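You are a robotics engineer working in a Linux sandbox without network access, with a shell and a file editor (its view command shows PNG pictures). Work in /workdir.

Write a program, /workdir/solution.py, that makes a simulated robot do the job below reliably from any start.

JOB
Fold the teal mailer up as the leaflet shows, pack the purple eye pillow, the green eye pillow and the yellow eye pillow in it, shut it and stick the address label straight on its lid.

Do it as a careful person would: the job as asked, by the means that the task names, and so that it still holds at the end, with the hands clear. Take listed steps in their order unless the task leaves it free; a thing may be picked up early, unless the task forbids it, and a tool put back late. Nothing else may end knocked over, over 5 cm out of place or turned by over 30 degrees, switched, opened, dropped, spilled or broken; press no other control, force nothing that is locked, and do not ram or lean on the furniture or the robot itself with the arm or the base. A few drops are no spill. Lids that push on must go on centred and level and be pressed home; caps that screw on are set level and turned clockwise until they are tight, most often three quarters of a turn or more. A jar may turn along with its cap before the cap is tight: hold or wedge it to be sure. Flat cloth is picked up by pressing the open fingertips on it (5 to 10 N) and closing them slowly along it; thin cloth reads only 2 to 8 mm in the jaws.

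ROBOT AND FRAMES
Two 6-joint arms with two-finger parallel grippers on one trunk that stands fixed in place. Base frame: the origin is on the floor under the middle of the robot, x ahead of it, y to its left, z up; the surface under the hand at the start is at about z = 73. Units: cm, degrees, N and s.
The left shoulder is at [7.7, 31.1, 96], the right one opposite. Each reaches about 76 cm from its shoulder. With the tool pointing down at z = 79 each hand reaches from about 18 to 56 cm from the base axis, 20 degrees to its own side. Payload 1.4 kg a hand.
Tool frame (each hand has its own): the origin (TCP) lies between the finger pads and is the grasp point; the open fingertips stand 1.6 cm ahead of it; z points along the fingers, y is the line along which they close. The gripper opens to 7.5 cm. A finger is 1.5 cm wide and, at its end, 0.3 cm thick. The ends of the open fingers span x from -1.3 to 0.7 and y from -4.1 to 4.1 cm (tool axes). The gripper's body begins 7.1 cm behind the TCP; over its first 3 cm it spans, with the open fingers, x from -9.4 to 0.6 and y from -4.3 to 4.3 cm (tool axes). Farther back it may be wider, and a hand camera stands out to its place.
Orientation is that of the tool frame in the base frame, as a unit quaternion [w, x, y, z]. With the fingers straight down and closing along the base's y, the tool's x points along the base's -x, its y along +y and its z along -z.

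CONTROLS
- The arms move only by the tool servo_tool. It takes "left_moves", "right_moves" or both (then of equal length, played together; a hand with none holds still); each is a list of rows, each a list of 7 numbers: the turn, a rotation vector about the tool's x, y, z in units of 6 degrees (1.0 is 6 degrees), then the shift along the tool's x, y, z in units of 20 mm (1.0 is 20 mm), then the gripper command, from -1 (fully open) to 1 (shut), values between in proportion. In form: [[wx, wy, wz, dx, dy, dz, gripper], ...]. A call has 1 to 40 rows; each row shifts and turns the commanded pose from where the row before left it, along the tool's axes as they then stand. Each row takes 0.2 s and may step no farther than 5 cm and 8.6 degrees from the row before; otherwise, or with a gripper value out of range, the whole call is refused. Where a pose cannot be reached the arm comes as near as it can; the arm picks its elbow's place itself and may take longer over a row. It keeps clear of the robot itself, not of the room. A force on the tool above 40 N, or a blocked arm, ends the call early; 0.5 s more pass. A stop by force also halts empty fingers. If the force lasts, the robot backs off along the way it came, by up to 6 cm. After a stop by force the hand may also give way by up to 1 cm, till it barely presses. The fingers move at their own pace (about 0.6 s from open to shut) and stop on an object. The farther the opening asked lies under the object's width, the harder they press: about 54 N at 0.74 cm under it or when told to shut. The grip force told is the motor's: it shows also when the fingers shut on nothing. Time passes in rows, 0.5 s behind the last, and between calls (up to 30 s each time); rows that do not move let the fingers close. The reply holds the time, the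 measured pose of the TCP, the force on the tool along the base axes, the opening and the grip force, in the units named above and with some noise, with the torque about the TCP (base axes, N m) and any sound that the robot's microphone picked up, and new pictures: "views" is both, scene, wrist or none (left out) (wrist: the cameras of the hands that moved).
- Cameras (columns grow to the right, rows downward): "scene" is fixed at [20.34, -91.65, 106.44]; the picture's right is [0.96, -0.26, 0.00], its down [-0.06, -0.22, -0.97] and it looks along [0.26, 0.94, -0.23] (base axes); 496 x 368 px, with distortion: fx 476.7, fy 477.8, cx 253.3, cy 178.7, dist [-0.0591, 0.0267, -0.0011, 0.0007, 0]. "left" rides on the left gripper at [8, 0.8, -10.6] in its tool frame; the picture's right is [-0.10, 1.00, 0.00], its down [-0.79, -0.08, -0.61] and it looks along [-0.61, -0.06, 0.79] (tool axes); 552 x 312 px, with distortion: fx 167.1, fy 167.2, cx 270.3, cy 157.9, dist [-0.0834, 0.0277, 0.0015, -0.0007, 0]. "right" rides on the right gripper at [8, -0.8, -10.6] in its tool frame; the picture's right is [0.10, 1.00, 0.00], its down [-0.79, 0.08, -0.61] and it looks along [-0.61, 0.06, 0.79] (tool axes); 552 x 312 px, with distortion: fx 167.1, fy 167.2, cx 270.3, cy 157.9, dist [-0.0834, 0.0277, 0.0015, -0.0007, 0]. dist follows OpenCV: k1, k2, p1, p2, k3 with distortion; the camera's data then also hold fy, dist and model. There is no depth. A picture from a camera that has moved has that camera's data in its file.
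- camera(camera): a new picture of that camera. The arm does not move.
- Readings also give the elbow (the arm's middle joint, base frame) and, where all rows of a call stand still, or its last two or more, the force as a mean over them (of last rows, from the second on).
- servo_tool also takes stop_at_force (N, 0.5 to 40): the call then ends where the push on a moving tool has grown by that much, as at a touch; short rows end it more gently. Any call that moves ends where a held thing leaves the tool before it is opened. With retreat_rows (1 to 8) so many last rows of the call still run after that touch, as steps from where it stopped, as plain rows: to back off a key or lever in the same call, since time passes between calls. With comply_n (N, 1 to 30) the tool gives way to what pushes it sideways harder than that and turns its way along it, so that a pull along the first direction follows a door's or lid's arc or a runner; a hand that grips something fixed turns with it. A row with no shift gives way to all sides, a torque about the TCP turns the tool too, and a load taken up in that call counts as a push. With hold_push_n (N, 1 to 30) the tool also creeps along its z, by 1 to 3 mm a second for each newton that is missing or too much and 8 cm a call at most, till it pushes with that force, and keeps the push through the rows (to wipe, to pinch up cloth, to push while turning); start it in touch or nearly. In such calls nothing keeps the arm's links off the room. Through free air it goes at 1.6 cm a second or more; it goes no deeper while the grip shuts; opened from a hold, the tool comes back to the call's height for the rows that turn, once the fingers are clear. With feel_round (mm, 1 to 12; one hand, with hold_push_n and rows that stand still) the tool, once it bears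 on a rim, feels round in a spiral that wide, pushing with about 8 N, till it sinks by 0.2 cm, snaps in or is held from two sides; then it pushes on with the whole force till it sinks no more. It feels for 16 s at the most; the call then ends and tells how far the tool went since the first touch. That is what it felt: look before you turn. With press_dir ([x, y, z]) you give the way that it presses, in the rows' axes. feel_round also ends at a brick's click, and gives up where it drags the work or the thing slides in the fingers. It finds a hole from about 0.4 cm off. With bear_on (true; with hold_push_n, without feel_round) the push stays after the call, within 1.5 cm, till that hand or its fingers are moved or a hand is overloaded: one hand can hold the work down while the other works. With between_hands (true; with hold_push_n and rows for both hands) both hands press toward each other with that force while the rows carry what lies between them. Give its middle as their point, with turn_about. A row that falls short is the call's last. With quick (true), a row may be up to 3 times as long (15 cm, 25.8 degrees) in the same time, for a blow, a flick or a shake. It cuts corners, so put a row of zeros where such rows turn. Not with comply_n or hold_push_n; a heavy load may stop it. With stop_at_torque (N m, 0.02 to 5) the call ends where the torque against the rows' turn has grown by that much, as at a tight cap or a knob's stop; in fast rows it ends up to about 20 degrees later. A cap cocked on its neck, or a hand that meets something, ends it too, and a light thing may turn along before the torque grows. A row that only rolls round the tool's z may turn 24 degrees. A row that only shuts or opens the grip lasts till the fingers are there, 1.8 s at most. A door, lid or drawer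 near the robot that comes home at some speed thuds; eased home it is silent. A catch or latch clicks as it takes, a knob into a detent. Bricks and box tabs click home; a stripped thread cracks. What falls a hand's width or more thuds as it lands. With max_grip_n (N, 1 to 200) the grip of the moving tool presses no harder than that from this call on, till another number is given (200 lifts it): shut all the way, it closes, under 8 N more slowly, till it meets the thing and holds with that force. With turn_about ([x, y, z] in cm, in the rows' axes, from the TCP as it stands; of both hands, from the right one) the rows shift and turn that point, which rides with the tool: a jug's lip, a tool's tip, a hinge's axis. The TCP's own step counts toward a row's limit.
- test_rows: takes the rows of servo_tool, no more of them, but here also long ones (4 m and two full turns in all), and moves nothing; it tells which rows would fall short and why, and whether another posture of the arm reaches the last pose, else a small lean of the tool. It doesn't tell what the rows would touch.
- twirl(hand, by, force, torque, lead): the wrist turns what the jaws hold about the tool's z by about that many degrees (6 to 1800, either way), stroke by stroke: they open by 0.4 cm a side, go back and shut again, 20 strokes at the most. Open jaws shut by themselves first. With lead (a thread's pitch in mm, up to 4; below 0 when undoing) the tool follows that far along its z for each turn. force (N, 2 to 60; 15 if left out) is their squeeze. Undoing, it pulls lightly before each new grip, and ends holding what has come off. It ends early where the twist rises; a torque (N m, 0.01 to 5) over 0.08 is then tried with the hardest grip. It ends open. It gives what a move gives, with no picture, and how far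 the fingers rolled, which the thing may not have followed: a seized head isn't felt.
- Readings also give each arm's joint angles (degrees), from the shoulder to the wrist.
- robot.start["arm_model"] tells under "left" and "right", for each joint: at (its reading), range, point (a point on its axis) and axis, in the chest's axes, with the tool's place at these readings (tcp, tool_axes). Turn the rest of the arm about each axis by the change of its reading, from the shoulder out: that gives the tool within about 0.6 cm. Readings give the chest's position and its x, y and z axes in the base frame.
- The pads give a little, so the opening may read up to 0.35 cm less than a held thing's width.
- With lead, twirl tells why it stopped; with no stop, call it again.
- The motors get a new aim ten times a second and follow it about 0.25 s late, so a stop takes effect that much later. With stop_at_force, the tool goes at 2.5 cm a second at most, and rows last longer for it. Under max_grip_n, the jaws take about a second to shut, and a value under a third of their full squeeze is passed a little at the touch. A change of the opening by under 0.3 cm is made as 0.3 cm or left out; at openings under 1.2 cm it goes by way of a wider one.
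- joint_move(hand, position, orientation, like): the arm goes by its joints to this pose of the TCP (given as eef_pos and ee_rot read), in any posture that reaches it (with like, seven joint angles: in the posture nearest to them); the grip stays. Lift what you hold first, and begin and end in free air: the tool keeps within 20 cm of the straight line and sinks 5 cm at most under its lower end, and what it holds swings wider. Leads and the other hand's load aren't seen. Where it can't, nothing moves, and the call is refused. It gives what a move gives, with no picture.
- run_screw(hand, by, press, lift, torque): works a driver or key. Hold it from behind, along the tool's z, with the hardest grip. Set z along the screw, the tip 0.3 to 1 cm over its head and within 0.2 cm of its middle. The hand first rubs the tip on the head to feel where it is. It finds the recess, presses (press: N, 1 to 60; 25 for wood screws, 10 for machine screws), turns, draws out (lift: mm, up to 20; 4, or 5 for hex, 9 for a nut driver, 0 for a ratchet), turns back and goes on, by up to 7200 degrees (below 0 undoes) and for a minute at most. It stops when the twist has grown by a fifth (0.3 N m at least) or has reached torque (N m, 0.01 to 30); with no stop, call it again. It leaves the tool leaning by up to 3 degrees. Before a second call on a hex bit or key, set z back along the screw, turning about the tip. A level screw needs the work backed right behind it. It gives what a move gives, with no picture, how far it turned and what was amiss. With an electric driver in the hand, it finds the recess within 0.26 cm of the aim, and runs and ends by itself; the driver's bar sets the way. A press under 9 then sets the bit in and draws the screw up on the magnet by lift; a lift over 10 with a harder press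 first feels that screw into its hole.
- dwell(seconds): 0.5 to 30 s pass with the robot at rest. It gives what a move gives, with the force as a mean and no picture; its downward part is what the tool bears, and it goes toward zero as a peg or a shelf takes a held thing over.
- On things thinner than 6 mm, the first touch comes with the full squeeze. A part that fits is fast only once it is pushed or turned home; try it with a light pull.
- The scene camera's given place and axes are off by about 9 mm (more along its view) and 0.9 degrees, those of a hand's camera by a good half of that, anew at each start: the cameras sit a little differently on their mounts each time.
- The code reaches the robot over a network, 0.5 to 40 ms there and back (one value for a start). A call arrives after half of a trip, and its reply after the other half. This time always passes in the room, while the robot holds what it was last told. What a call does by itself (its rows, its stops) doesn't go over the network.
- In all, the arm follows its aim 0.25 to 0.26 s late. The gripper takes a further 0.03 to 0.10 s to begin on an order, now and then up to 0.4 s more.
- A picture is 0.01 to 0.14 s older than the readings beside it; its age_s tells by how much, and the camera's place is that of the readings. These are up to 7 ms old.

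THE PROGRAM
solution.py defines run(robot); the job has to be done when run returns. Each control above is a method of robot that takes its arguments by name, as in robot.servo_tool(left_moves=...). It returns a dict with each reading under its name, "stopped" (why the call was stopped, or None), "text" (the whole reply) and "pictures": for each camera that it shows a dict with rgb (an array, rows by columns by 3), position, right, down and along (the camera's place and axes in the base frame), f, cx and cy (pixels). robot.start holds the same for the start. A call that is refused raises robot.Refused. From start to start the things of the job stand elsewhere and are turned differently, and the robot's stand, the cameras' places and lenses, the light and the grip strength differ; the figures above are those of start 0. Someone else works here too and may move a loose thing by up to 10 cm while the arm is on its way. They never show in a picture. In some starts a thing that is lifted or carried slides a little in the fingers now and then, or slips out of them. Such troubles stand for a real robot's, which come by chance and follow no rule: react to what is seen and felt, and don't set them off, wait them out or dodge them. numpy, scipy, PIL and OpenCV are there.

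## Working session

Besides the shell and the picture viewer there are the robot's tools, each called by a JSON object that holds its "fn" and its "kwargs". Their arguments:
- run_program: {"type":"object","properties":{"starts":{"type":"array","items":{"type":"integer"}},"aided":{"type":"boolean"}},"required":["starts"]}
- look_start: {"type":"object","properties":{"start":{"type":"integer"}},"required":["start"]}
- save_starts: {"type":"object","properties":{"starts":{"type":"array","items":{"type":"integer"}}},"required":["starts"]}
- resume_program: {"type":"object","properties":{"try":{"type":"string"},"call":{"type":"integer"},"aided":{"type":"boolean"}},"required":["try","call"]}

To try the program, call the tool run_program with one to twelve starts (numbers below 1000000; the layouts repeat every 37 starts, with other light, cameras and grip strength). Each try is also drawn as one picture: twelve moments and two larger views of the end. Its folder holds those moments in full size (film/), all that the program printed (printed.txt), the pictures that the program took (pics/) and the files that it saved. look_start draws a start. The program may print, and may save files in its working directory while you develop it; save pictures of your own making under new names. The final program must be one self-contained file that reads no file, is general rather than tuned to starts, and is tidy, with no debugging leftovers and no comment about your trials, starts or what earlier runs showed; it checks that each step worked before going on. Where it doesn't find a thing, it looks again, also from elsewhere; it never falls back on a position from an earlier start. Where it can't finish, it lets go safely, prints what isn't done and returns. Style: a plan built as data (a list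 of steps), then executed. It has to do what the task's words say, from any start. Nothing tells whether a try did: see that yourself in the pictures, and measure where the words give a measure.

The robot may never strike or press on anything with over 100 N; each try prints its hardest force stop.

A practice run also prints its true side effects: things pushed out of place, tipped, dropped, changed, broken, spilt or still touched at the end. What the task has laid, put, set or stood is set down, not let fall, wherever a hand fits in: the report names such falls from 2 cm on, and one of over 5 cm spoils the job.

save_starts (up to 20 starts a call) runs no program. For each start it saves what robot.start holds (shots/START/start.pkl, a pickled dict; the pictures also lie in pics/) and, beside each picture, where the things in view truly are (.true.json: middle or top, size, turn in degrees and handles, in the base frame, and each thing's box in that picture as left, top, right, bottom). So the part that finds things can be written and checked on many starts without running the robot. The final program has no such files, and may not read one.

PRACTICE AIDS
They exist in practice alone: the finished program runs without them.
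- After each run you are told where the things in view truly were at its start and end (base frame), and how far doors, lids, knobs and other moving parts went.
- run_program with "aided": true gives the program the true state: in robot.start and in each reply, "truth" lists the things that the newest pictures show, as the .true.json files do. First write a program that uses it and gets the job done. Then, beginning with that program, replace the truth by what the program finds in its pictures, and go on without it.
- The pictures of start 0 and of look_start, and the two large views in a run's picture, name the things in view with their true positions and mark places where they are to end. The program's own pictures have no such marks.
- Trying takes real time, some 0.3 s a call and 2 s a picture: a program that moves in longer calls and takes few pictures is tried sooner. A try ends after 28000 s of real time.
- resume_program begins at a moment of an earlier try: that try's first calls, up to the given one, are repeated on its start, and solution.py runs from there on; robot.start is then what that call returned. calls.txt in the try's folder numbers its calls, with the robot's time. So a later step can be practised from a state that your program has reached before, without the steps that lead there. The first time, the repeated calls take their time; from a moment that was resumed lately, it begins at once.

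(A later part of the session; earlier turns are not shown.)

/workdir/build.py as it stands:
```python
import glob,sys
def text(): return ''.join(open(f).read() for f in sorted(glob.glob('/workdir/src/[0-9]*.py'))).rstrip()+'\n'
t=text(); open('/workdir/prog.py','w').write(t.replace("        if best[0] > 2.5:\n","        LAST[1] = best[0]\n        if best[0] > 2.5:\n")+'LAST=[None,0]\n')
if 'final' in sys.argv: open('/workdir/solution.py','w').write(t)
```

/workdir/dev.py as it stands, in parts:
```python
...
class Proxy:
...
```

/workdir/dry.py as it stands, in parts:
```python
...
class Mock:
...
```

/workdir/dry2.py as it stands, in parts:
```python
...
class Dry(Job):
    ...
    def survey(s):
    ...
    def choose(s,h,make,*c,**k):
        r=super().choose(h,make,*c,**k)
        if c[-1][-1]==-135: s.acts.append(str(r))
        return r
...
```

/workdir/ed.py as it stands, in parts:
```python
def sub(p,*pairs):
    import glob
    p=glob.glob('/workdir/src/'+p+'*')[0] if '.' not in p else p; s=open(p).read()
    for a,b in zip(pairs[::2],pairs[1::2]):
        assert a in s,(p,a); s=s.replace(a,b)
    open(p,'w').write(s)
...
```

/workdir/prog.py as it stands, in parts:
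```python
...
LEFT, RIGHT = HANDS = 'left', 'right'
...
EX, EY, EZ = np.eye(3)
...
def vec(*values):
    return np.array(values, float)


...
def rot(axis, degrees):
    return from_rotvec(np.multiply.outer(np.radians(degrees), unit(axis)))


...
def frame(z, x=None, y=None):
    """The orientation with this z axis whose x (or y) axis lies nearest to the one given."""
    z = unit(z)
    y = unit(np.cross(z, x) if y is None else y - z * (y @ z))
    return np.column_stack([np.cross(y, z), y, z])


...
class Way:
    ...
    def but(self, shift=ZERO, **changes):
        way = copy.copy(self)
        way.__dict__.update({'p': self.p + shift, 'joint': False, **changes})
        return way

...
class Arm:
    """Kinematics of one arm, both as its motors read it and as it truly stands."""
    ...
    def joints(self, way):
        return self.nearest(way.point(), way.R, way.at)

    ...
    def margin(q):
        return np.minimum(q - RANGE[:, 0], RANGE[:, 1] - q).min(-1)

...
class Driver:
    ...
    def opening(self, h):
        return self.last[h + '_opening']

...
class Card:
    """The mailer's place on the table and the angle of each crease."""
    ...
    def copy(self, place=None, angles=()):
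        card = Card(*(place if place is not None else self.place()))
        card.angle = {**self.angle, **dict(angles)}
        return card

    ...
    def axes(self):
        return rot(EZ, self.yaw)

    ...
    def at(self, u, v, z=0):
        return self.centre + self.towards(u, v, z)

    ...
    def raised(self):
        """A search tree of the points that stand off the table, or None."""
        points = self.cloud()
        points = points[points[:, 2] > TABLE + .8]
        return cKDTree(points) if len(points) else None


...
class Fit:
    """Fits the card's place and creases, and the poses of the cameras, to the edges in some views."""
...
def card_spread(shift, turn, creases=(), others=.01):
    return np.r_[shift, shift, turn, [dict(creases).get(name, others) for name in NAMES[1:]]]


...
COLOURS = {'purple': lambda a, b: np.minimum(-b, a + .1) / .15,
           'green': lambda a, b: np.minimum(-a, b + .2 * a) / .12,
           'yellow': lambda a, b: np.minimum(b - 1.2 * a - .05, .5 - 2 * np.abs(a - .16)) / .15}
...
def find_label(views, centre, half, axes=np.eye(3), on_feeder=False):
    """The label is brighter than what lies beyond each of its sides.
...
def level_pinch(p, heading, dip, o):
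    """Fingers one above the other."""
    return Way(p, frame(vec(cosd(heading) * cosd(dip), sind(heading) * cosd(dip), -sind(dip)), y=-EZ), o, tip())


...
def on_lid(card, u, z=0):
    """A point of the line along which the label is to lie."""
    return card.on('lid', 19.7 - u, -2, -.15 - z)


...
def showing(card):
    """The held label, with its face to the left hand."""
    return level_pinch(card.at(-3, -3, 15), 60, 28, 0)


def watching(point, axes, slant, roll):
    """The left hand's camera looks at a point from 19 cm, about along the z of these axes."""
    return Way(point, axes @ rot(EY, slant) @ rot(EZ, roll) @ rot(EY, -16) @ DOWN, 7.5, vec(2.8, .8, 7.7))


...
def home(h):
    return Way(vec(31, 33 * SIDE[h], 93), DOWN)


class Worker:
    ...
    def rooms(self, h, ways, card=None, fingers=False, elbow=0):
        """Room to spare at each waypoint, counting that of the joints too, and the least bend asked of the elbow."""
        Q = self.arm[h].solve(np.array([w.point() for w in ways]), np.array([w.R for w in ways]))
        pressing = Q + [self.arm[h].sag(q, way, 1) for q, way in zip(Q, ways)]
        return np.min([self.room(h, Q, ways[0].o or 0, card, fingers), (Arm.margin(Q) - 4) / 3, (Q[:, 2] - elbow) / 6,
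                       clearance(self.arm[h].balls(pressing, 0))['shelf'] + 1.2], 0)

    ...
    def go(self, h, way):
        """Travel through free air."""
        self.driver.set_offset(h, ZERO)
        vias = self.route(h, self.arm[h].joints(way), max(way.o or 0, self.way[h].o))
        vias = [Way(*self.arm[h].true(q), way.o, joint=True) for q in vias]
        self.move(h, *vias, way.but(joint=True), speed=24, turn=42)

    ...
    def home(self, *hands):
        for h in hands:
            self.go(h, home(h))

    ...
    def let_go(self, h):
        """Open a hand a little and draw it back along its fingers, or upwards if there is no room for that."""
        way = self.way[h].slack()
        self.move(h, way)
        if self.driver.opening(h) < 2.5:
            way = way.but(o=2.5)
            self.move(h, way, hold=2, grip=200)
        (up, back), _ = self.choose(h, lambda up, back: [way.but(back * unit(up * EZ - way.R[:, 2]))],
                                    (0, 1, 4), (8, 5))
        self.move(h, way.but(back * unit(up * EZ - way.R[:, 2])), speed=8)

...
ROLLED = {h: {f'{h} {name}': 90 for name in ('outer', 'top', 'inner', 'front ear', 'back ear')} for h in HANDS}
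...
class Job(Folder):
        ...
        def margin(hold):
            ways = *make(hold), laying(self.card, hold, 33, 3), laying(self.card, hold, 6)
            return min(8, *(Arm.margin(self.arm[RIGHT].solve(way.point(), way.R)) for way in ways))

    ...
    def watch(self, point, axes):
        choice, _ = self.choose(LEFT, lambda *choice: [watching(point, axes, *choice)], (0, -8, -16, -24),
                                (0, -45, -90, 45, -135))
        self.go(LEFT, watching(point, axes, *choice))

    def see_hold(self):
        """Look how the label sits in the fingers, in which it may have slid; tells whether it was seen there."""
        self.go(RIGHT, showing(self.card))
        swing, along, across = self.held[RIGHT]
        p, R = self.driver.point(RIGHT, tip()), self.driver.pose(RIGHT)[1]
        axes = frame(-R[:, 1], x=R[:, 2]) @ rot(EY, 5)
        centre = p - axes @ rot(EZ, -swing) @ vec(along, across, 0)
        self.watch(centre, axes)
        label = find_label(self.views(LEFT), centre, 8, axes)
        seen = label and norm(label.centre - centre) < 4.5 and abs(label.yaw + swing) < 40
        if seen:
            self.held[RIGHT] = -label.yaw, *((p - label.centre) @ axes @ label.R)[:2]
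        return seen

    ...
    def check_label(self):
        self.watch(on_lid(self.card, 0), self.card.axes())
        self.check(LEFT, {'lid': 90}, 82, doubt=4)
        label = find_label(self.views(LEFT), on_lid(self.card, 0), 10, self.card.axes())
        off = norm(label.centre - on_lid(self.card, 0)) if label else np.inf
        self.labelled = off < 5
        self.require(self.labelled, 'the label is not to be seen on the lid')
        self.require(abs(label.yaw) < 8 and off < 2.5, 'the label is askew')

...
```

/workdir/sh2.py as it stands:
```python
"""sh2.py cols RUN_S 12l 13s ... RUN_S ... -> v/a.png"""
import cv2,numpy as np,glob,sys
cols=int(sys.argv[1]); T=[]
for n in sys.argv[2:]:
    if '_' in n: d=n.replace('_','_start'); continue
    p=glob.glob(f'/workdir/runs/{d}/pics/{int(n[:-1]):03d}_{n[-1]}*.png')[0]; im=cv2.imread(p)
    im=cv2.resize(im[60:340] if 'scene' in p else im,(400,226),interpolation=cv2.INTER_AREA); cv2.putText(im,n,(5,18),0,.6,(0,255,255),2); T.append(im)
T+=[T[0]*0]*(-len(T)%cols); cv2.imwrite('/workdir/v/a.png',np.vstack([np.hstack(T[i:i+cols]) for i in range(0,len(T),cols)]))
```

View /workdir/v/a.png

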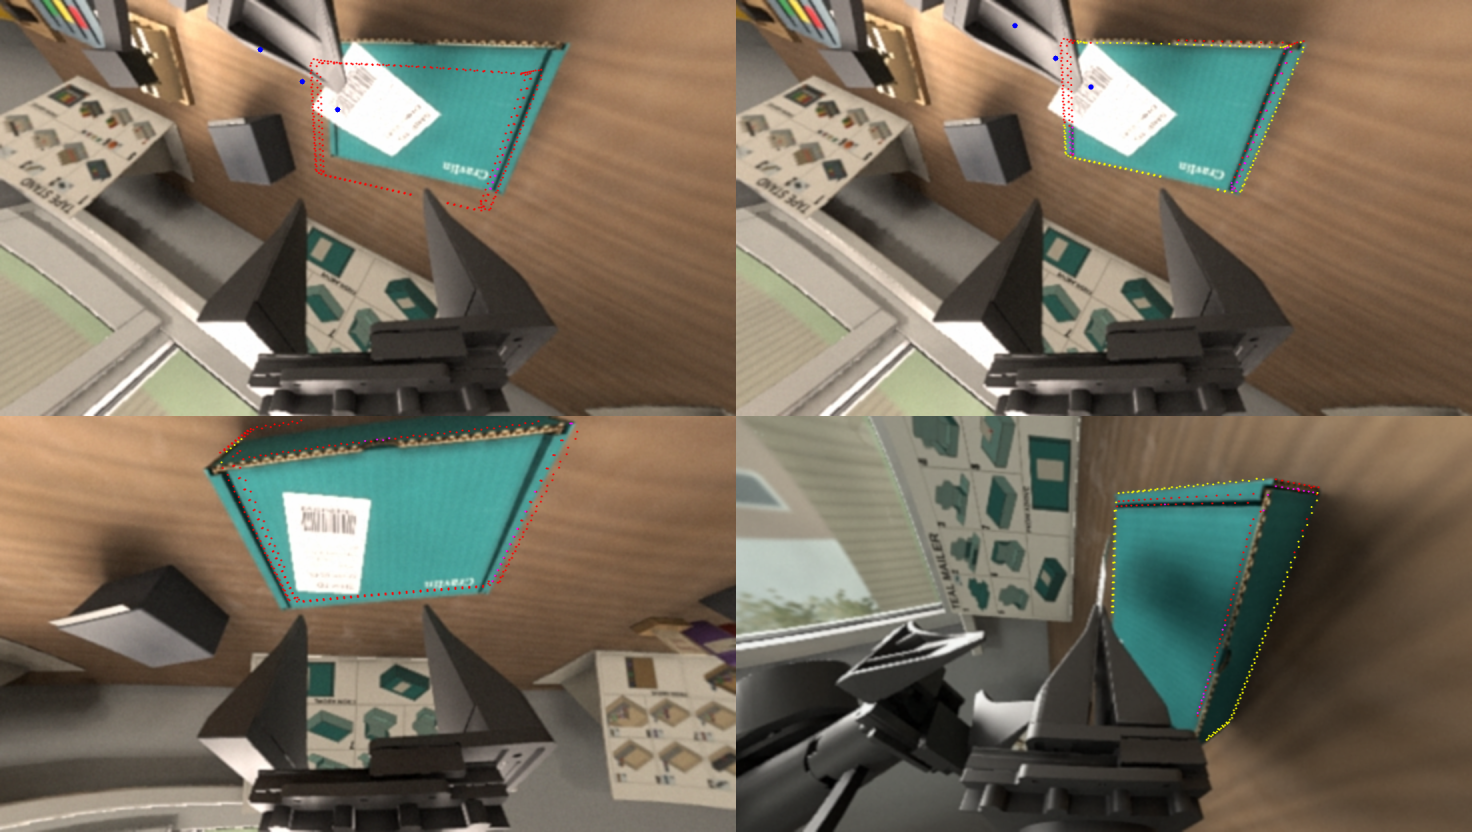

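```bash
cd /workdir; cat dry2.py; cat dryall.sh; grep -h "sites" runs/13[4-8]_start*/log.txt | sed "s/.*'shut'//" | sort | uniq -c; grep -n "def choose_sites" -A48 src/8a_survey.py; grep -n "class Fit" -A75 src/4_sight.py
```

```text
"""Kinematic dry run over layouts."""
import dev; from dev import *; from dry import Mock; from world import world
class Dry(Job):
    extra=False; tag=''
    def survey(s):
        s.blocks={'things': Block((45, 0, TABLE + 3), 0, (60, 140, 10), 0)}; s.home(*HANDS); s.card,s.blocks=world(s.driver.robot.r.n); s.bad={}; s.edge=s.blocks['foam'].centre[0]-15
        leg=s.driver.leg; s.driver.q=lambda h:s.driver.aim[h]
        def watch(h,end,q_end,rows):
            q0=s.driver.aim[h]; out=leg(h,end,q_end,rows); arm=s.arm[h]; Q=np.array([arm.inverse(p,R) for p,R,o in out]); g=OTHER[h]
            room=clearance(arm.balls(Q if end.joint else q_end[None],end.o),s.arm[g].balls(s.driver.aim[g],s.way[g].o),None,{n:b for n,b in s.blocks.items() if n not in COLOURS or 'pack' not in s.tag and 'clear' not in s.tag})
            room={k:v.min()+{'table':1.1,'arm':1,'shelf':.5,'label':1}.get(k,.7) for k,v in room.items()}; room['turn']=2-arm.miss(q_end,end)[1]
            room.update({'card-'+n:b.distance(s.card.cloud()).min() for n,b in s.blocks.items()})
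            for k,v in room.items():
                if v<0: key=(s.tag,h[0],k); s.bad[key]=min(s.bad.get(key,0),round(v,1))
            return out
        s.driver.leg=watch
    def look(s,*h,**k): s.driver.robot.r.pics+=len(h)+1; return True
    def gap(s,h,e): return e
    def choose_sites(s): super().choose_sites(); s.acts.append(' '.join('%d,%d,%d'%tuple(s.sites[k]) for k in ('flat','front',RIGHT,LEFT)))
    def lower_lid(s): s.card.angle["lid"]=56; w=s.way[RIGHT]; s.move(RIGHT,w.turned(s.card.at(6.65,0,6.66),rot(s.card.towards(0,-1),26))); s.card.angle["lid"]=74
    def locked(s,h): s.lk=not getattr(s,"lk",True); return s.lk or sys._getframe(1).f_code.co_name=="lock_side"
    def see_pillow(s,c): return True
    def see_label(s): return True
    def choose(s,h,make,*c,**k):
        r=super().choose(h,make,*c,**k)
        if c[-1][-1]==-135: s.acts.append(str(r))
        return r
    def see_hold(s): super().see_hold(); return True
    def views(s,*c): return []
    def check_label(s): s.watch(on_lid(s.card,0),s.card.axes())
    def transfer(s,c,spots,st):
        p=s.blocks[c]; ok=super().transfer(c,spots,st)
        if ok and st>20: s.acts.append(f'{p.centre[:2].round().astype(int)}>{s.blocks[c].centre[:2].round().astype(int)}{s.blocks[c].yaw}')
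        return ok
    def drag(s,c): s.acts.append('drag%s'%s.blocks[c].centre[:2].round().astype(int)); super().drag(c)
    def route(s,h,*a):
        v=super().route(h,*a)
        if prog.LAST[1]>.5 and hasattr(s,'bad'): s.bad[s.tag,h[0],'route']=-round(prog.LAST[1],1)
        return v
prog.find_label=lambda *a,**k:None
def dry(n):
    m=Mock(n); s=Dry(Proxy(m)); s.acts=[]; t=time.time()
    try:
        for name,steps,after,_ in PLAN:
            for step,*args in steps+after: s.tag=' '.join([step]+[a[0] for a in args if isinstance(a,str)]); getattr(s,step)(*args)
    except Trouble as e: print('  TROUBLE',s.tag,e)
    return f'{n} {m.t:.0f}s {m.calls}c {m.pics}p {time.time()-t:.0f}cpu '+' '.join(s.acts)+' | '+'; '.join(f'{" ".join(k)} {v}' for k,v in s.bad.items())
if __name__=='__main__':
    os.makedirs('/tmp/mock',exist_ok=True); os.chdir('/tmp/mock')
    for n in sys.argv[1:]: print(dry(int(n)),flush=True)
export OMP_NUM_THREADS=1; cd /workdir
(python3 dry2.py $(seq 0 2 36) > /tmp/d0.txt &  python3 dry2.py $(seq 1 2 35) > /tmp/d1.txt; wait); cat /tmp/d0.txt /tmp/d1.txt | sed "s/take_label r label -[0-9.]*//; s/[0-9]*s [0-9]*c [0-9]*p [0-9]*cpu//; s/(\[[^)]*))//g" | grep -v '| *$' | cut -c1-420
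      5 : [45.0, 0.0, 8.0]}
      9 : [45.0, 2.0, 8.0]}
      1 : [45.0, 4.0, 8.0]}
      1 : [45.0, 6.0, 8.0]}
      4 [52] t=77 0.1 choose_sites
      3 [52] t=78 0.1 choose_sites
      5 [52] t=79 0.1 choose_sites
      3 [52] t=80 0.1 choose_sites
      1 [52] t=81 0.1 choose_sites
99:    def choose_sites(self):
100-        """The folding keeps to the right of the room that the pillows need."""
101-        last = None
102-        for part, (_, _, xs) in PARTS.items():
103-            places = vec(*itertools.product(xs, range(-14, 15, 2), (0, -8, 8, -16)))
104-            x, y, yaw = places.T
105-            liked = min(self.blocks['foam'].centre[1] - 50, 1) if part not in ('pack', 'lid', 'shut') else 1
106-            cost = .03 * (x - xs[0]) ** 2 + .006 * (y - liked) ** 2 + .004 * yaw ** 2
107-            cost += .3 * (places != last).any(1) + (0 if last is None else .004 * (yaw - last[2]) ** 2)
108-            last = self.sites[part] = places[(self.crowding(part, places) + cost).argmin()]
109-
110-    def needed_room(self):
111-        """Balls that fill what the card and the left hand will take up low over the table."""
112-        cards, balls = [self.card.copy((self.card.place() + self.sites['flat']) / 2)], []
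113-        for part in ('flat', 'front', RIGHT, LEFT):
114-            work, angles, _ = PARTS[part]
115-            cards.append(Card(*self.sites[part]).copy(angles=angles))
116-            for way in work(cards[-1])[LEFT]:
117-                balls.append(np.column_stack(self.arm[LEFT].balls(self.arm[LEFT].joints(way), way.o)[:2]))
118-        balls = np.vstack(balls + [balls_round(card.cloud(), .8) for card in cards])
119-        return balls[balls[:, 2] - balls[:, 3] < TABLE + 4]
120-
121-    def parking(self, colour, balls):
122-        """Free places for a pillow in three rows beside the foam, best first, each with the room left to the balls."""
123-        others = [block for name, block in self.blocks.items() if name != colour]
124-        points, spots = self.card.cloud(), []
125-        for x, y in itertools.product((35, 43.5, 52), self.blocks['foam'].centre[1] - np.arange(9.8, 24, 1.)):
126-            spot = Block((x, y, TABLE + PILLOW[2] / 2), 90, PILLOW, 0)
127-            rim = spot.centre + vec(*itertools.product((-6, -3, 0, 3, 6), (-4.2, 0, 4.2), (0,))) @ spot.R.T
128-            if min(block.distance(rim).min() for block in others) > .9 and spot.distance(points).min() > 1.5:
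129-                spots.append((min(room_to(spot, balls), 1.5), spot))
130-        return sorted(spots, key=lambda found: .02 * abs(found[1].centre[0] - 43) - found[0])
131-
132-    def clear_pillows(self):
133-        """Lay aside the pillows that would be in the way, and first those that take up the places for them."""
134-        balls, loose = self.needed_room(), list(COLOURS)
135-        for _ in range(5):
136-            rooms = {colour: room_to(self.blocks[colour], balls) for colour in loose}
137-            spots = {colour: found for colour in loose if (found := self.parking(colour, balls))}
138-            if not spots or min(rooms.values()) > .3:
139-                return
140-            colour = max(spots, key=lambda colour: spots[colour][0][0] + 1.2 * (rooms[colour] <= .3))
141-            best = spots[colour][0][0]
142-            if best < rooms[colour] <= .3 or self.transfer(colour, [s for r, s in spots[colour] if r > best - 1], 55):
143-                loose.remove(colour)
144-            else:
145-                self.drag(colour)
146-
147-    def pillow_grips(self, colour, spots, steepest):
171:class Fit:
172-    """Fits the card's place and creases, and the poses of the cameras, to the edges in some views."""
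173-
174-    def __init__(self, card, views, spread):
175-        """spread: how far x, y, yaw and each crease may be off."""
176-        n = len(spread)
177-        prior = np.diag(np.r_[np.square(spread), np.zeros(6 * len(views))])
178-        for i, view in enumerate(views):
179-            prior[n + 6 * i:n + 6 * i + 6, n + 6 * i:n + 6 * i + 6] = view.covariance
180-        x, covariance, stiffness = np.zeros(len(prior)), prior, np.linalg.inv(prior)
181-        for loose in (0, .25, .08, .02, .005, 0, 0):
182-            self.pose(card, views, x)
183-            J, offset, noise, doubt, backed, found, glare = self.observe(n, covariance + loose * prior)
184-            use = found & (~backed | (doubt < 3))
185-            step = np.zeros(len(x))
186-            for width in (1.5, .7, .3, .15):
187-                miss = offset - J @ step
188-                weight = use / (1 + (miss / (.8 + width * doubt)) ** 2) ** 2 / noise
189-                self.information = J.T @ (J * weight[:, None])
190-                covariance = np.linalg.inv(self.information + stiffness)
191-                step = covariance @ (J.T @ (weight * offset) - stiffness @ x)
192-            x = x + step
193-        self.pose(card, views, x)
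194-        self.covariance, self.errors = covariance, x[n:].reshape(-1, 6)
195-        self.doubt = dict(zip(['x', 'y', 'yaw'] + NAMES[1:], np.sqrt(np.diag(covariance))))
196-        good = found & (np.abs(miss) < 1.5)
197-        self.matched = (good & ~backed).sum()
198-        self.missed = (~backed & ~good & ~glare).sum()
199-        self.share = self.matched / max(self.matched + self.missed, 1)
200-        self.inner = np.where(found & (np.abs(miss) < 3), 1, -1) @ backed
201-
202-    def pose(self, card, views, x):
203-        n = len(NAMES) + 2
204-        self.card = card.copy(card.place() + x[:3], {name: card.angle[name] + d for name, d in zip(NAMES[1:], x[3:])})
205-        self.views = [view.moved(error) for view, error in zip(views, x[n:].reshape(-1, 6))]
206-
207-    def observe(self, n, covariance):
208-        parts = []
209-        for i, view in enumerate(self.views):
210-            pixels, normals, backed, by_card, by_camera = visible_edges(self.card, view)
211-            J = np.zeros((len(pixels), len(covariance)))
212-            J[:, :n], J[:, n + 6 * i:n + 6 * i + 6] = by_card, by_camera
213-            doubt = np.sqrt(((J @ covariance) * J).sum(1))
214-            offset, *flags = find_edges(view, pixels, normals, backed, doubt) if len(J) else (doubt, backed, backed)
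215-            noise = 4 * (.4 ** 2 + (.06 * norm(by_camera[:, :3])) ** 2) * (1 + 3 * backed)
216-            parts.append((J, offset, noise, doubt, backed, *flags))
217-        return [np.concatenate(column) for column in zip(*parts)]
218-
219-
220-def card_spread(shift, turn, creases=(), others=.01):
221-    return np.r_[shift, shift, turn, [dict(creases).get(name, others) for name in NAMES[1:]]]
222-
223-
224-def track(cards, views, unsure):
225-    """The best fit from some guesses of a card that may have moved; `unsure` tells how far the creases may be off."""
226-    card = cards[0]
227-    cover, spread = Cover(views, card.at(4, 0, 4), 42), card_spread(.6, 2.5, unsure, .7)
228-
229-    def rebent(guess, more=0):
230-        for name in NAMES:
231-            doubt = unsure.get(name, -more) + more
232-            if doubt > 7:
233-                low, high = np.clip(guess.angle[name] + vec(-8, 5) * doubt, -20, 178)
234-                guess = guess.copy(angles={name: cover.best_angle(guess, name, low, high)})
235-        return guess
236-
237-    def quality(fit):
238-        return fit.matched - .7 * fit.missed + .6 * fit.inner + cover.score(fit.card) / 15
239-
240-    fits = [Fit(guess, views, spread) for guess in (*cards, rebent(card))]
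241-    best = max(fits, key=lambda fit: quality(fit) + 12 * (fit is fits[0]))
242-    if best.share < .8:
243-        starts = [card.copy(card.place() + (x, y, 0)) for x in (0, -6, 6) for y in (0, -6, 6)]
244-        moved = cover.best_place(max(starts, key=cover.score), 2)
245-        wide = card_spread(1, 4, {name: doubt + 3 for name, doubt in unsure.items()}, 1)
246-        guesses = card, moved, rebent(card, 6), rebent(moved, 6)
```

```bash
cd /workdir; cat > t31.py <<'E'
from dry2 import *
m=Mock(33); s=Dry(Proxy(m)); s.acts=[]; s.survey()
shut={'front':90,'back':90,'lid':90,'tuck':90,'left wing':90,'right wing':90}
for h in HANDS: shut.update({f'{h} front ear':90,f'{h} back ear':90,**ROLLED[h]})
for c in COLOURS: del s.blocks[c]
for u,v,z,hd in [(-3,-3,15,60),(-6,-3,15,60),(-6,0,14,60),(-8,0,14,60),(-8,0,14,70),(-6,0,14,70),(-6,2,13,70),(-9,2,13,75),(-9,0,12,70)]:
    out=[]
    for place in ((45,0,8),(45,6,8),(45.5,2,12),(43,0,0)):
        s.card=Card(*place).copy(angles=shut)
        way=level_pinch(s.card.at(u,v,z),hd,28,0); q=s.arm[RIGHT].joints(way); s.driver.aim[RIGHT]=q; s.way[RIGHT]=way
        s.driver.aim[LEFT]=s.arm[LEFT].joints(home(LEFT))
        rr=s.rooms(RIGHT,[way],s.card.raised(),True)[0]
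        p,R=way.p,way.R; axes=frame(-R[:,1],x=R[:,2])@rot(EY,5); centre=p-axes@vec(-3.2,0,0)
        ch,room=s.choose(LEFT,lambda *c:[watching(centre,axes,*c)],(0,-8,-16,-24),(0,-45,-90,45,-135),elbow=55)
        ql=s.arm[LEFT].joints(watching(centre,axes,*ch))
        out.append(f'R {rr:.1f} m{Arm.margin(q):.0f} | {ch} {room:.1f} e{ql[2]:.0f}')
    print((u,v,z,hd),' || '.join(out))
s.driver.aim[RIGHT]=s.arm[RIGHT].joints(home(RIGHT))
for place in ((45,0,8),(45,6,8),(45.5,2,12),(43,0,0)):
    s.card=Card(*place).copy(angles=shut); centre,axes=on_lid(s.card,0),s.card.axes()
    for e in (0,45,55):
        ch,room=s.choose(LEFT,lambda *c:[watching(centre,axes,*c)],(0,-8,-16,-24),(0,-45,-90,45,-135),elbow=e)
        print(place,e,ch,room,s.arm[LEFT].joints(watching(centre,axes,*ch))[2])
E
python3 t31.py
```

```text
(-3, -3, 15, 60) R 3.1 m13 | [0, -90] -0.4 e52 || R 4.7 m18 | [0, -90] 0.2 e61 || R 3.5 m15 | [0, -90] -0.6 e51 || R 3.7 m15 | [0, -45] 0.2 e59
(-6, -3, 15, 60) R 3.6 m15 | [0, -45] 0.2 e60 || R 5.3 m20 | [0, 0] 0.2 e62 || R 3.9 m16 | [0, -45] 0.2 e60 || R 4.4 m17 | [0, 0] 0.2 e65
(-6, 0, 14, 60) R 4.6 m18 | [0, 0] 0.2 e62 || R 6.0 m22 | [0, 0] 0.2 e69 || R 4.9 m19 | [0, 0] 0.2 e62 || R 5.3 m20 | [0, 0] 0.2 e72
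(-8, 0, 14, 60) R 5.0 m19 | [0, 0] 0.2 e70 || R 6.4 m23 | [0, 0] 0.2 e77 || R 5.2 m20 | [0, 0] 0.2 e70 || R 5.2 m19 | [0, 0] 0.2 e80
(-8, 0, 14, 70) R 1.9 m10 | [0, 0] 0.2 e83 || R 3.8 m15 | [0, 0] 0.2 e88 || R 2.3 m11 | [0, 0] 0.2 e83 || R 2.9 m13 | [0, 0] 0.2 e91
(-6, 0, 14, 70) R 1.5 m9 | [0, 0] 0.2 e76 || R 3.4 m14 | [0, 0] 0.2 e82 || R 2.0 m10 | [0, 0] 0.2 e76 || R 2.3 m11 | [0, 0] 0.2 e84
(-6, 2, 13, 70) R 2.3 m11 | [0, 0] 0.2 e81 || R 3.9 m16 | [0, 0] 0.2 e86 || R 2.7 m12 | [0, 0] 0.2 e81 || R 3.0 m13 | [0, 0] 0.2 e88
(-9, 2, 13, 75) R 1.3 m8 | [0, 0] 0.2 e96 || R 3.1 m13 | [0, 0] 0.2 e100 || R 1.6 m9 | [0, 0] 0.2 e96 || R 2.2 m11 | [0, 0] 0.2 e102
(-9, 0, 12, 70) R 2.1 m10 | [0, 0] 0.2 e89 || R 4.0 m16 | [0, 0] 0.2 e94 || R 2.5 m11 | [0, 0] 0.2 e89 || R 3.2 m14 | [0, 0] 0.2 e97
(45, 0, 8) 0 [0, 0] 0.2 34.34729190024335
(45, 0, 8) 45 [-8, 0] 0.2 57.48482499851096
(45, 0, 8) 55 [-8, 0] 0.2 57.48482499851096
(45, 6, 8) 0 [0, 0] 0.2 61.16416366365328
(45, 6, 8) 45 [0, 0] 0.2 61.16416366365328
(45, 6, 8) 55 [0, 0] 0.2 61.16416366365328
(45.5, 2, 12) 0 [0, 0] 0.2 41.28566909466481
(45.5, 2, 12) 45 [0, -45] 0.2 50.370675865547014
(45.5, 2, 12) 55 [-8, 0] 0.2 60.58873500366444
(43, 0, 0) 0 [0, 0] 0.2 50.6765124741733
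(43, 0, 0) 45 [0, 0] 0.2 50.6765124741733
(43, 0, 0) 55 [0, -45] 0.2 57.05674046794832
```

```bash
cd /workdir; cat ed.py; cat > /tmp/e.py <<'E'
from ed import *
sub('7a_poses',"card.at(-3, -3, 15), 60, 28, 0)","card.at(-7, 0, 15), 60, 28, 0)")
sub('8c_finish',"""                                (0, -45, -90, 45, -135))
        self.go(LEFT, watching(point, axes, *choice))
""","""                                (0, -45, -90, 45, -135), elbow=55)
        self.go(LEFT, watching(point, axes, *choice))

    def spot_label(self, centre, axes):
        \"\"\"Find the label from the left hand, whose camera's pose is corrected by the edges of the box.\"\"\"
        views = self.views(LEFT)
        fit = Fit(self.card, views, card_spread(.1, .3))
        return find_label(fit.views if fit.share > .6 else views, centre, 9, axes)
""")
sub('8c_finish',"label = find_label(self.views(LEFT), centre, 8, axes)","label = self.spot_label(centre, axes)")
sub('8c_finish',"label = find_label(self.views(LEFT), on_lid(self.card, 0), 10, self.card.axes())","label = self.spot_label(on_lid(self.card, 0), self.card.axes())")
E
PYTHONPATH=. python3 /tmp/e.py; python3 build.py; sed -i 's/    def check_label(s): s.watch/    def spot_label(s,*a): return None\n    def check_label(s): s.watch/' dry2.py; awk '$1>=150 && $1<=200' runs/140_start233/calls.txt | cut -c1-150; ls runs/140_start233/pics | grep png | awk -F_ '$1>140' | tr '\n' ' '
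```

```text
def sub(p,*pairs):
    import glob
    p=glob.glob('/workdir/src/'+p+'*')[0] if '.' not in p else p; s=open(p).read()
    for a,b in zip(pairs[::2],pairs[1::2]):
        assert a in s,(p,a); s=s.replace(a,b)
    open(p,'w').write(s)
def between(p,a,b,new):
    import glob
    p=glob.glob('/workdir/src/'+p+'*')[0] if '.' not in p else p; s=open(p).read(); i=s.index(a); j=s.index(b,i+1) if b else len(s); open(p,'w').write(s[:i]+new+s[j:])
150 243.1 s camera
151 247.0 s servo_tool
152 251.4 s servo_tool
153 256.2 s servo_tool
154 257.7 s servo_tool
155 259.2 s servo_tool
156 260.8 s servo_tool
157 265.9 s servo_tool
158 269.3 s servo_tool
159 269.3 s camera
160 269.3 s camera
161 275.6 s servo_tool
162 275.6 s camera
163 275.6 s camera
164 278.1 s servo_tool
165 279.4 s servo_tool
166 280.5 s servo_tool
167 281.2 s servo_tool
168 283.2 s servo_tool
169 287.9 s servo_tool
170 289.3 s servo_tool
171 289.3 s camera
172 289.4 s camera
173 289.4 s camera
174 292.0 s servo_tool
175 293.4 s servo_tool
176 293.4 s camera
177 293.4 s camera
178 293.4 s camera
179 296.9 s servo_tool
180 298.9 s servo_tool
181 298.9 s camera
182 298.9 s camera
183 299.0 s camera
184 302.9 s servo_tool
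185 304.7 s servo_tool
186 304.7 s camera
187 304.7 s camera
188 304.8 s camera
189 307.4 s servo_tool
190 308.8 s servo_tool
191 308.8 s camera
192 308.8 s camera
193 308.9 s camera
194 312.4 s servo_tool
195 314.3 s servo_tool
196 314.4 s camera
197 314.4 s camera
198 314.4 s camera
199 318.5 s servo_tool
200 320.2 s servo_tool
151_left.png 152_scene.png 154_right.png 155_scene.png 158_left.png 159_scene.png 169_left.png 170_scene.png 172_right.png 173_scene.png 183_left.png 184_scene.png 186_left.png 187_scene.png 195_left.png 196_right.png 197_scene.png 200_left.png 201_right.png 202_scene.png 205_left.png 206_right.png 207_scene.png 210_left.png 211_right.png 212_scene.png 215_left.png 216_right.png 217_scene.png 220_left.png 221_right.png 222_scene.png 225_left.png 226_right.png 227_scene.png 230_left.png 231_right.png 232_scene.png 238_left.png 239_right.png 240_scene.png 
```

```bash
cd /workdir; python3 sh2.py 3 140_233 183l 184s 186l 187s 195l 196r 197s 200l 202s; ls runs/140_start233/film runs/140_start233
```

```text
runs/140_start233:
calls.txt
film
film.png
pics
printed.txt
solution.py

runs/140_start233/film:
00_0s.png
01_29s.png
02_56s.png
03_106s.png
04_136s.png
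05_164s.png
06_185s.png
07_210s.png
08_241s.png
09_293s.png
10_314s.png
11_337s.png
```

View /workdir/v/a.png

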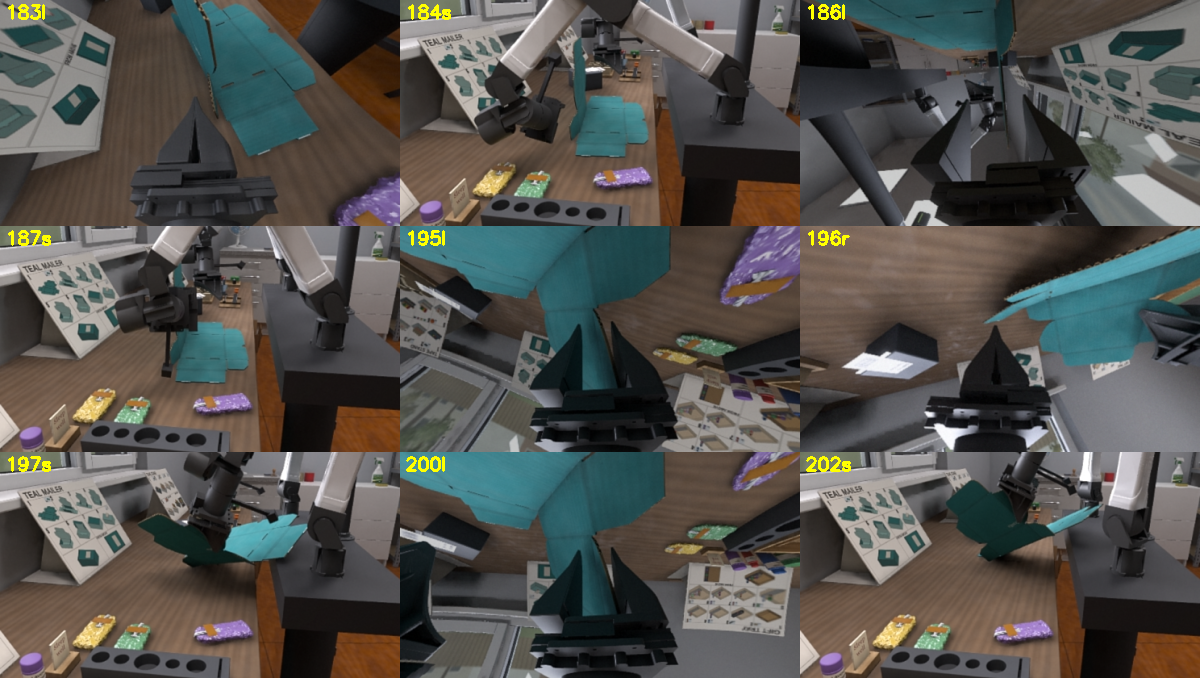

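```bash
cd /workdir; python3 - <<'E'
import cv2,numpy as np
d='runs/140_start233/'
def g(im): return np.uint8(255*(im/255.)**.55)
a=g(cv2.imread(d+'pics/186_left.png')[60:260,130:430])
b=g(cv2.imread(d+'pics/195_left.png')[90:290,130:430])
c=g(cv2.imread(d+'pics/238_left.png')[90:290,130:430])
e=g(cv2.imread(d+'pics/196_right.png')[20:220,252:552])
T=[cv2.resize(t,None,fx=2.4,fy=2.4,interpolation=cv2.INTER_CUBIC) for t in (a,b,c,e)]
cv2.imwrite('v/a.png',np.vstack([np.hstack(T[:2]),np.hstack(T[2:])]))
E
cat runs/140_start233/printed.txt; tail -12 runs/140_start233/calls.txt
```

```text
Could not slide the mailer back: the mailer is not in sight. Not done: slide the mailer back, fold the front and the right side, fold the left side, pack the purple eye pillow, pack the green eye pillow, pack the yellow eye pillow, fold the flaps of the lid, tuck the lid in, press the lid home, stick the label on, take the hands away.
207 324.4 s camera
208 324.4 s camera
209 327.8 s servo_tool
210 328.6 s joint_move
211 329.3 s joint_move
212 330.1 s servo_tool
213 332.0 s servo_tool
214 332.0 s camera
215 332.1 s camera
216 332.1 s camera
217 335.0 s servo_tool
218 336.5 s servo_tool
```

View /workdir/v/a.png

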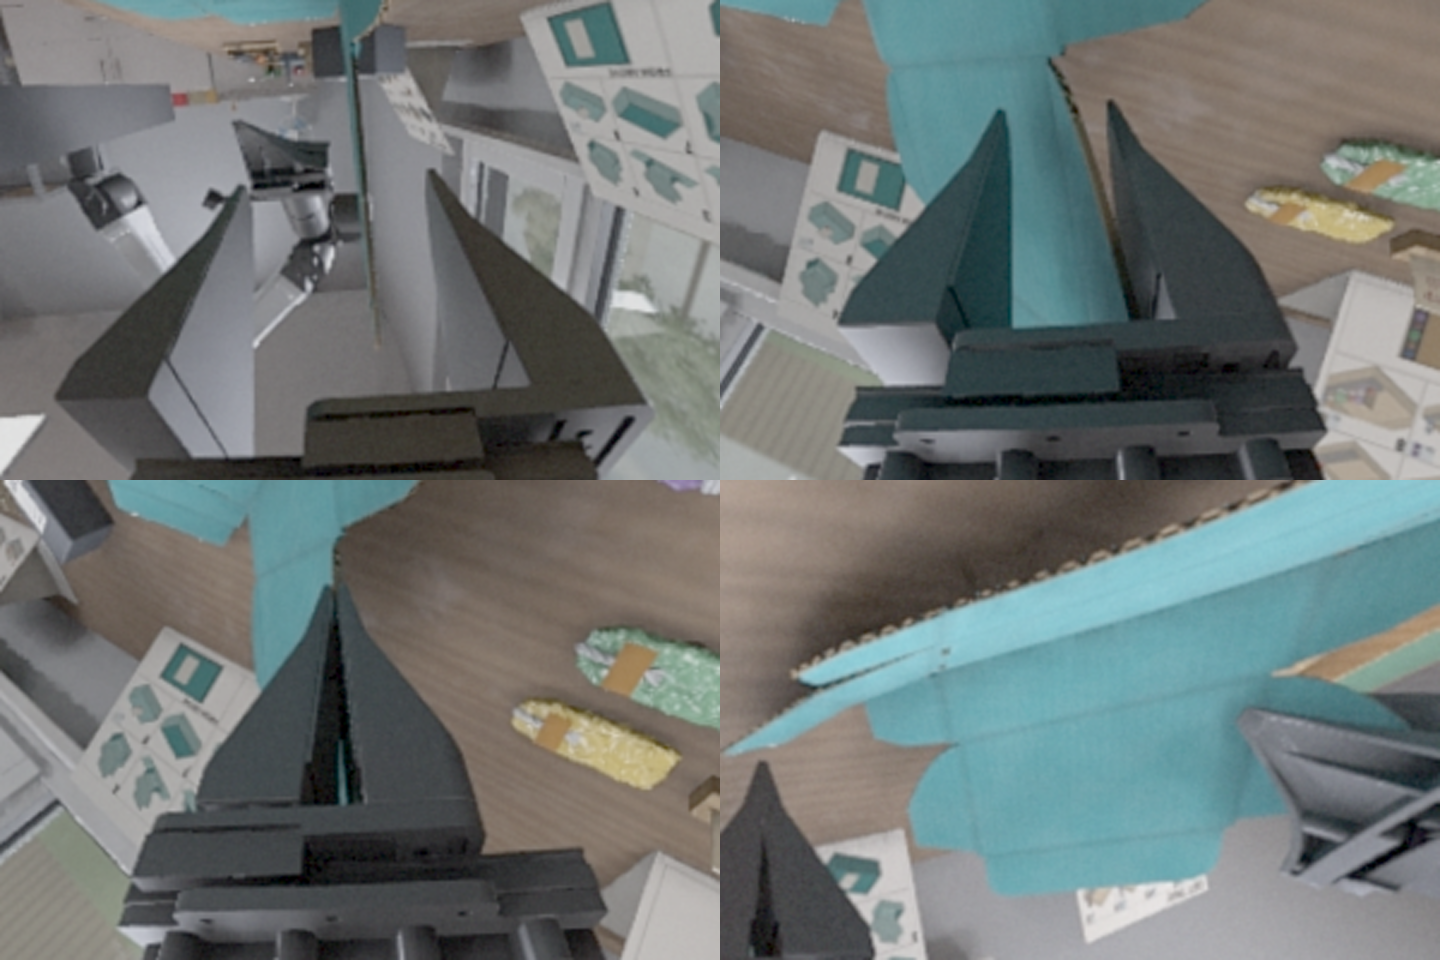

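```bash
cd /workdir; cat > /tmp/e.py <<'E'
from ed import *
sub('7b_moves',"""        if self.driver.opening(h) < 2.5:
            way = way.but(o=2.5)
""","""        if way.o < max(self.driver.opening(h) - .3, 2.5):
            way = way.but(o=np.clip(self.driver.opening(h) + 1.5, 2.5, 7.5))
""")
E
PYTHONPATH=. python3 /tmp/e.py; python3 build.py; cat runs/140_start265/printed.txt | cut -c1-300; awk '$1>=52' runs/140_start265/calls.txt | cut -c1-150 | awk '{printf "%s %s %s; ", $1,$2,$4}'; echo; ls runs/140_start265/pics | grep png | awk -F_ '$1>30' | tr '\n' ' '; ls runs/140_start265/film
```

```text
Could not raise the back wall: stopped in row 9 (left hand): the arm was blocked (hand on something outside); the commanded pose is now the measured one. Not done: raise the back wall, crease the back wall, slide the mailer back, fold the front and the right side, fold the left side, pack the purple
52 78.3 camera; 53 98.9 servo_tool; 54 99.0 camera; 55 100.6 servo_tool; 56 104.1 servo_tool; 57 105.0 servo_tool; 58 106.4 servo_tool; 59 107.3 servo_tool; 60 108.1 servo_tool; 61 108.8 servo_tool; 62 109.6 servo_tool; 63 111.0 servo_tool; 64 112.3 servo_tool; 65 113.2 servo_tool; 66 116.0 servo_tool; 67 116.0 camera; 68 117.7 servo_tool; 69 121.2 servo_tool; 70 122.1 servo_tool; 71 124.7 servo_tool; 72 125.6 servo_tool; 73 126.3 servo_tool; 74 127.1 servo_tool; 75 127.8 servo_tool; 76 129.2 servo_tool; 77 130.5 servo_tool; 78 131.4 servo_tool; 79 134.4 servo_tool; 80 136.6 servo_tool; 81 138.2 servo_tool; 82 138.2 camera; 83 138.2 camera; 84 139.5 servo_tool; 85 145.1 servo_tool; 86 146.2 servo_tool; 87 146.2 camera; 88 146.3 camera; 89 146.3 camera; 90 148.4 servo_tool; 91 148.5 camera; 92 148.5 camera; 93 150.0 servo_tool; 94 150.7 servo_tool; 95 151.4 servo_tool; 96 153.8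 servo_tool; 97 156.1 servo_tool; 98 159.6 servo_tool; 99 161.2 dwell; 100 161.9 joint_move; 101 162.6 joint_move; 102 163.3 servo_tool; 103 164.7 servo_tool; 104 166.2 servo_tool; 105 168.0 servo_tool; 106 169.3 servo_tool; 107 169.3 camera; 108 169.3 camera; 109 169.4 camera; 110 171.7 servo_tool; 111 171.7 camera; 112 171.8 camera; 113 173.2 servo_tool; 114 174.0 servo_tool; 115 174.7 servo_tool; 116 175.4 servo_tool; 117 177.8 servo_tool; 118 180.1 servo_tool; 119 181.4 servo_tool; 120 183.3 servo_tool; 121 186.8 dwell; 122 188.5 servo_tool; 123 191.6 servo_tool; 124 193.1 dwell; 125 193.8 joint_move; 126 194.5 joint_move; 127 195.2 servo_tool; 128 196.8 servo_tool; 129 198.5 servo_tool; 130 199.3 servo_tool; 131 199.3 camera; 132 199.3 camera; 133 199.3 camera; 134 201.7 servo_tool; 135 201.7 camera; 136 201.7 camera; 137 203.2 servo_tool; 138 205.5 servo_tool; 139 207.8 servo_tool; 140 210.2 servo_tool; 141 211.7 dwell; 142 212.4 joint_move; 143 213.2 joint_move; 144 213.9 servo_tool; 145 215.2 servo_tool; 146 216.8 servo_tool; 147 218.5 servo_tool; 148 219.3 servo_tool; 149 219.3 camera; 150 219.3 camera; 151 219.3 camera; 152 221.7 servo_tool; 153 221.7 camera; 154 221.8 camera; 155 223.2 servo_tool; 156 225.6 servo_tool; 157 228.4 servo_tool; 158 229.9 dwell; 159 230.7 joint_move; 160 231.4 joint_move; 161 232.1 servo_tool; 162 233.4 servo_tool; 163 235.0 servo_tool; 164 237.3 servo_tool; 165 238.9 servo_tool; 
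034_right.png 037_right.png 039_right.png 041_right.png 044_right.png 046_right.png 050_right.png 053_right.png 055_right.png 057_right.png 060_left.png 061_right.png 062_scene.png 065_left.png 080_left.png 098_right.png 099_scene.png 104_left.png 105_right.png 106_scene.png 108_left.png 109_scene.png 126_left.png 127_right.png 128_scene.png 130_left.png 131_scene.png 152_left.png 153_right.png 154_scene.png 156_left.png 157_scene.png 171_left.png 172_right.png 173_scene.png 175_left.png 176_scene.png 00_0s.png
01_18s.png
02_41s.png
03_72s.png
04_99s.png
05_118s.png
06_138s.png
07_148s.png
08_169s.png
09_199s.png
10_219s.png
11_239s.png
```

```bash
cd /workdir; python3 sh2.py 3 140_265 104l 105r 106s 108l 109s 126l 128s 156l 157s
```

```text
(no output)
```

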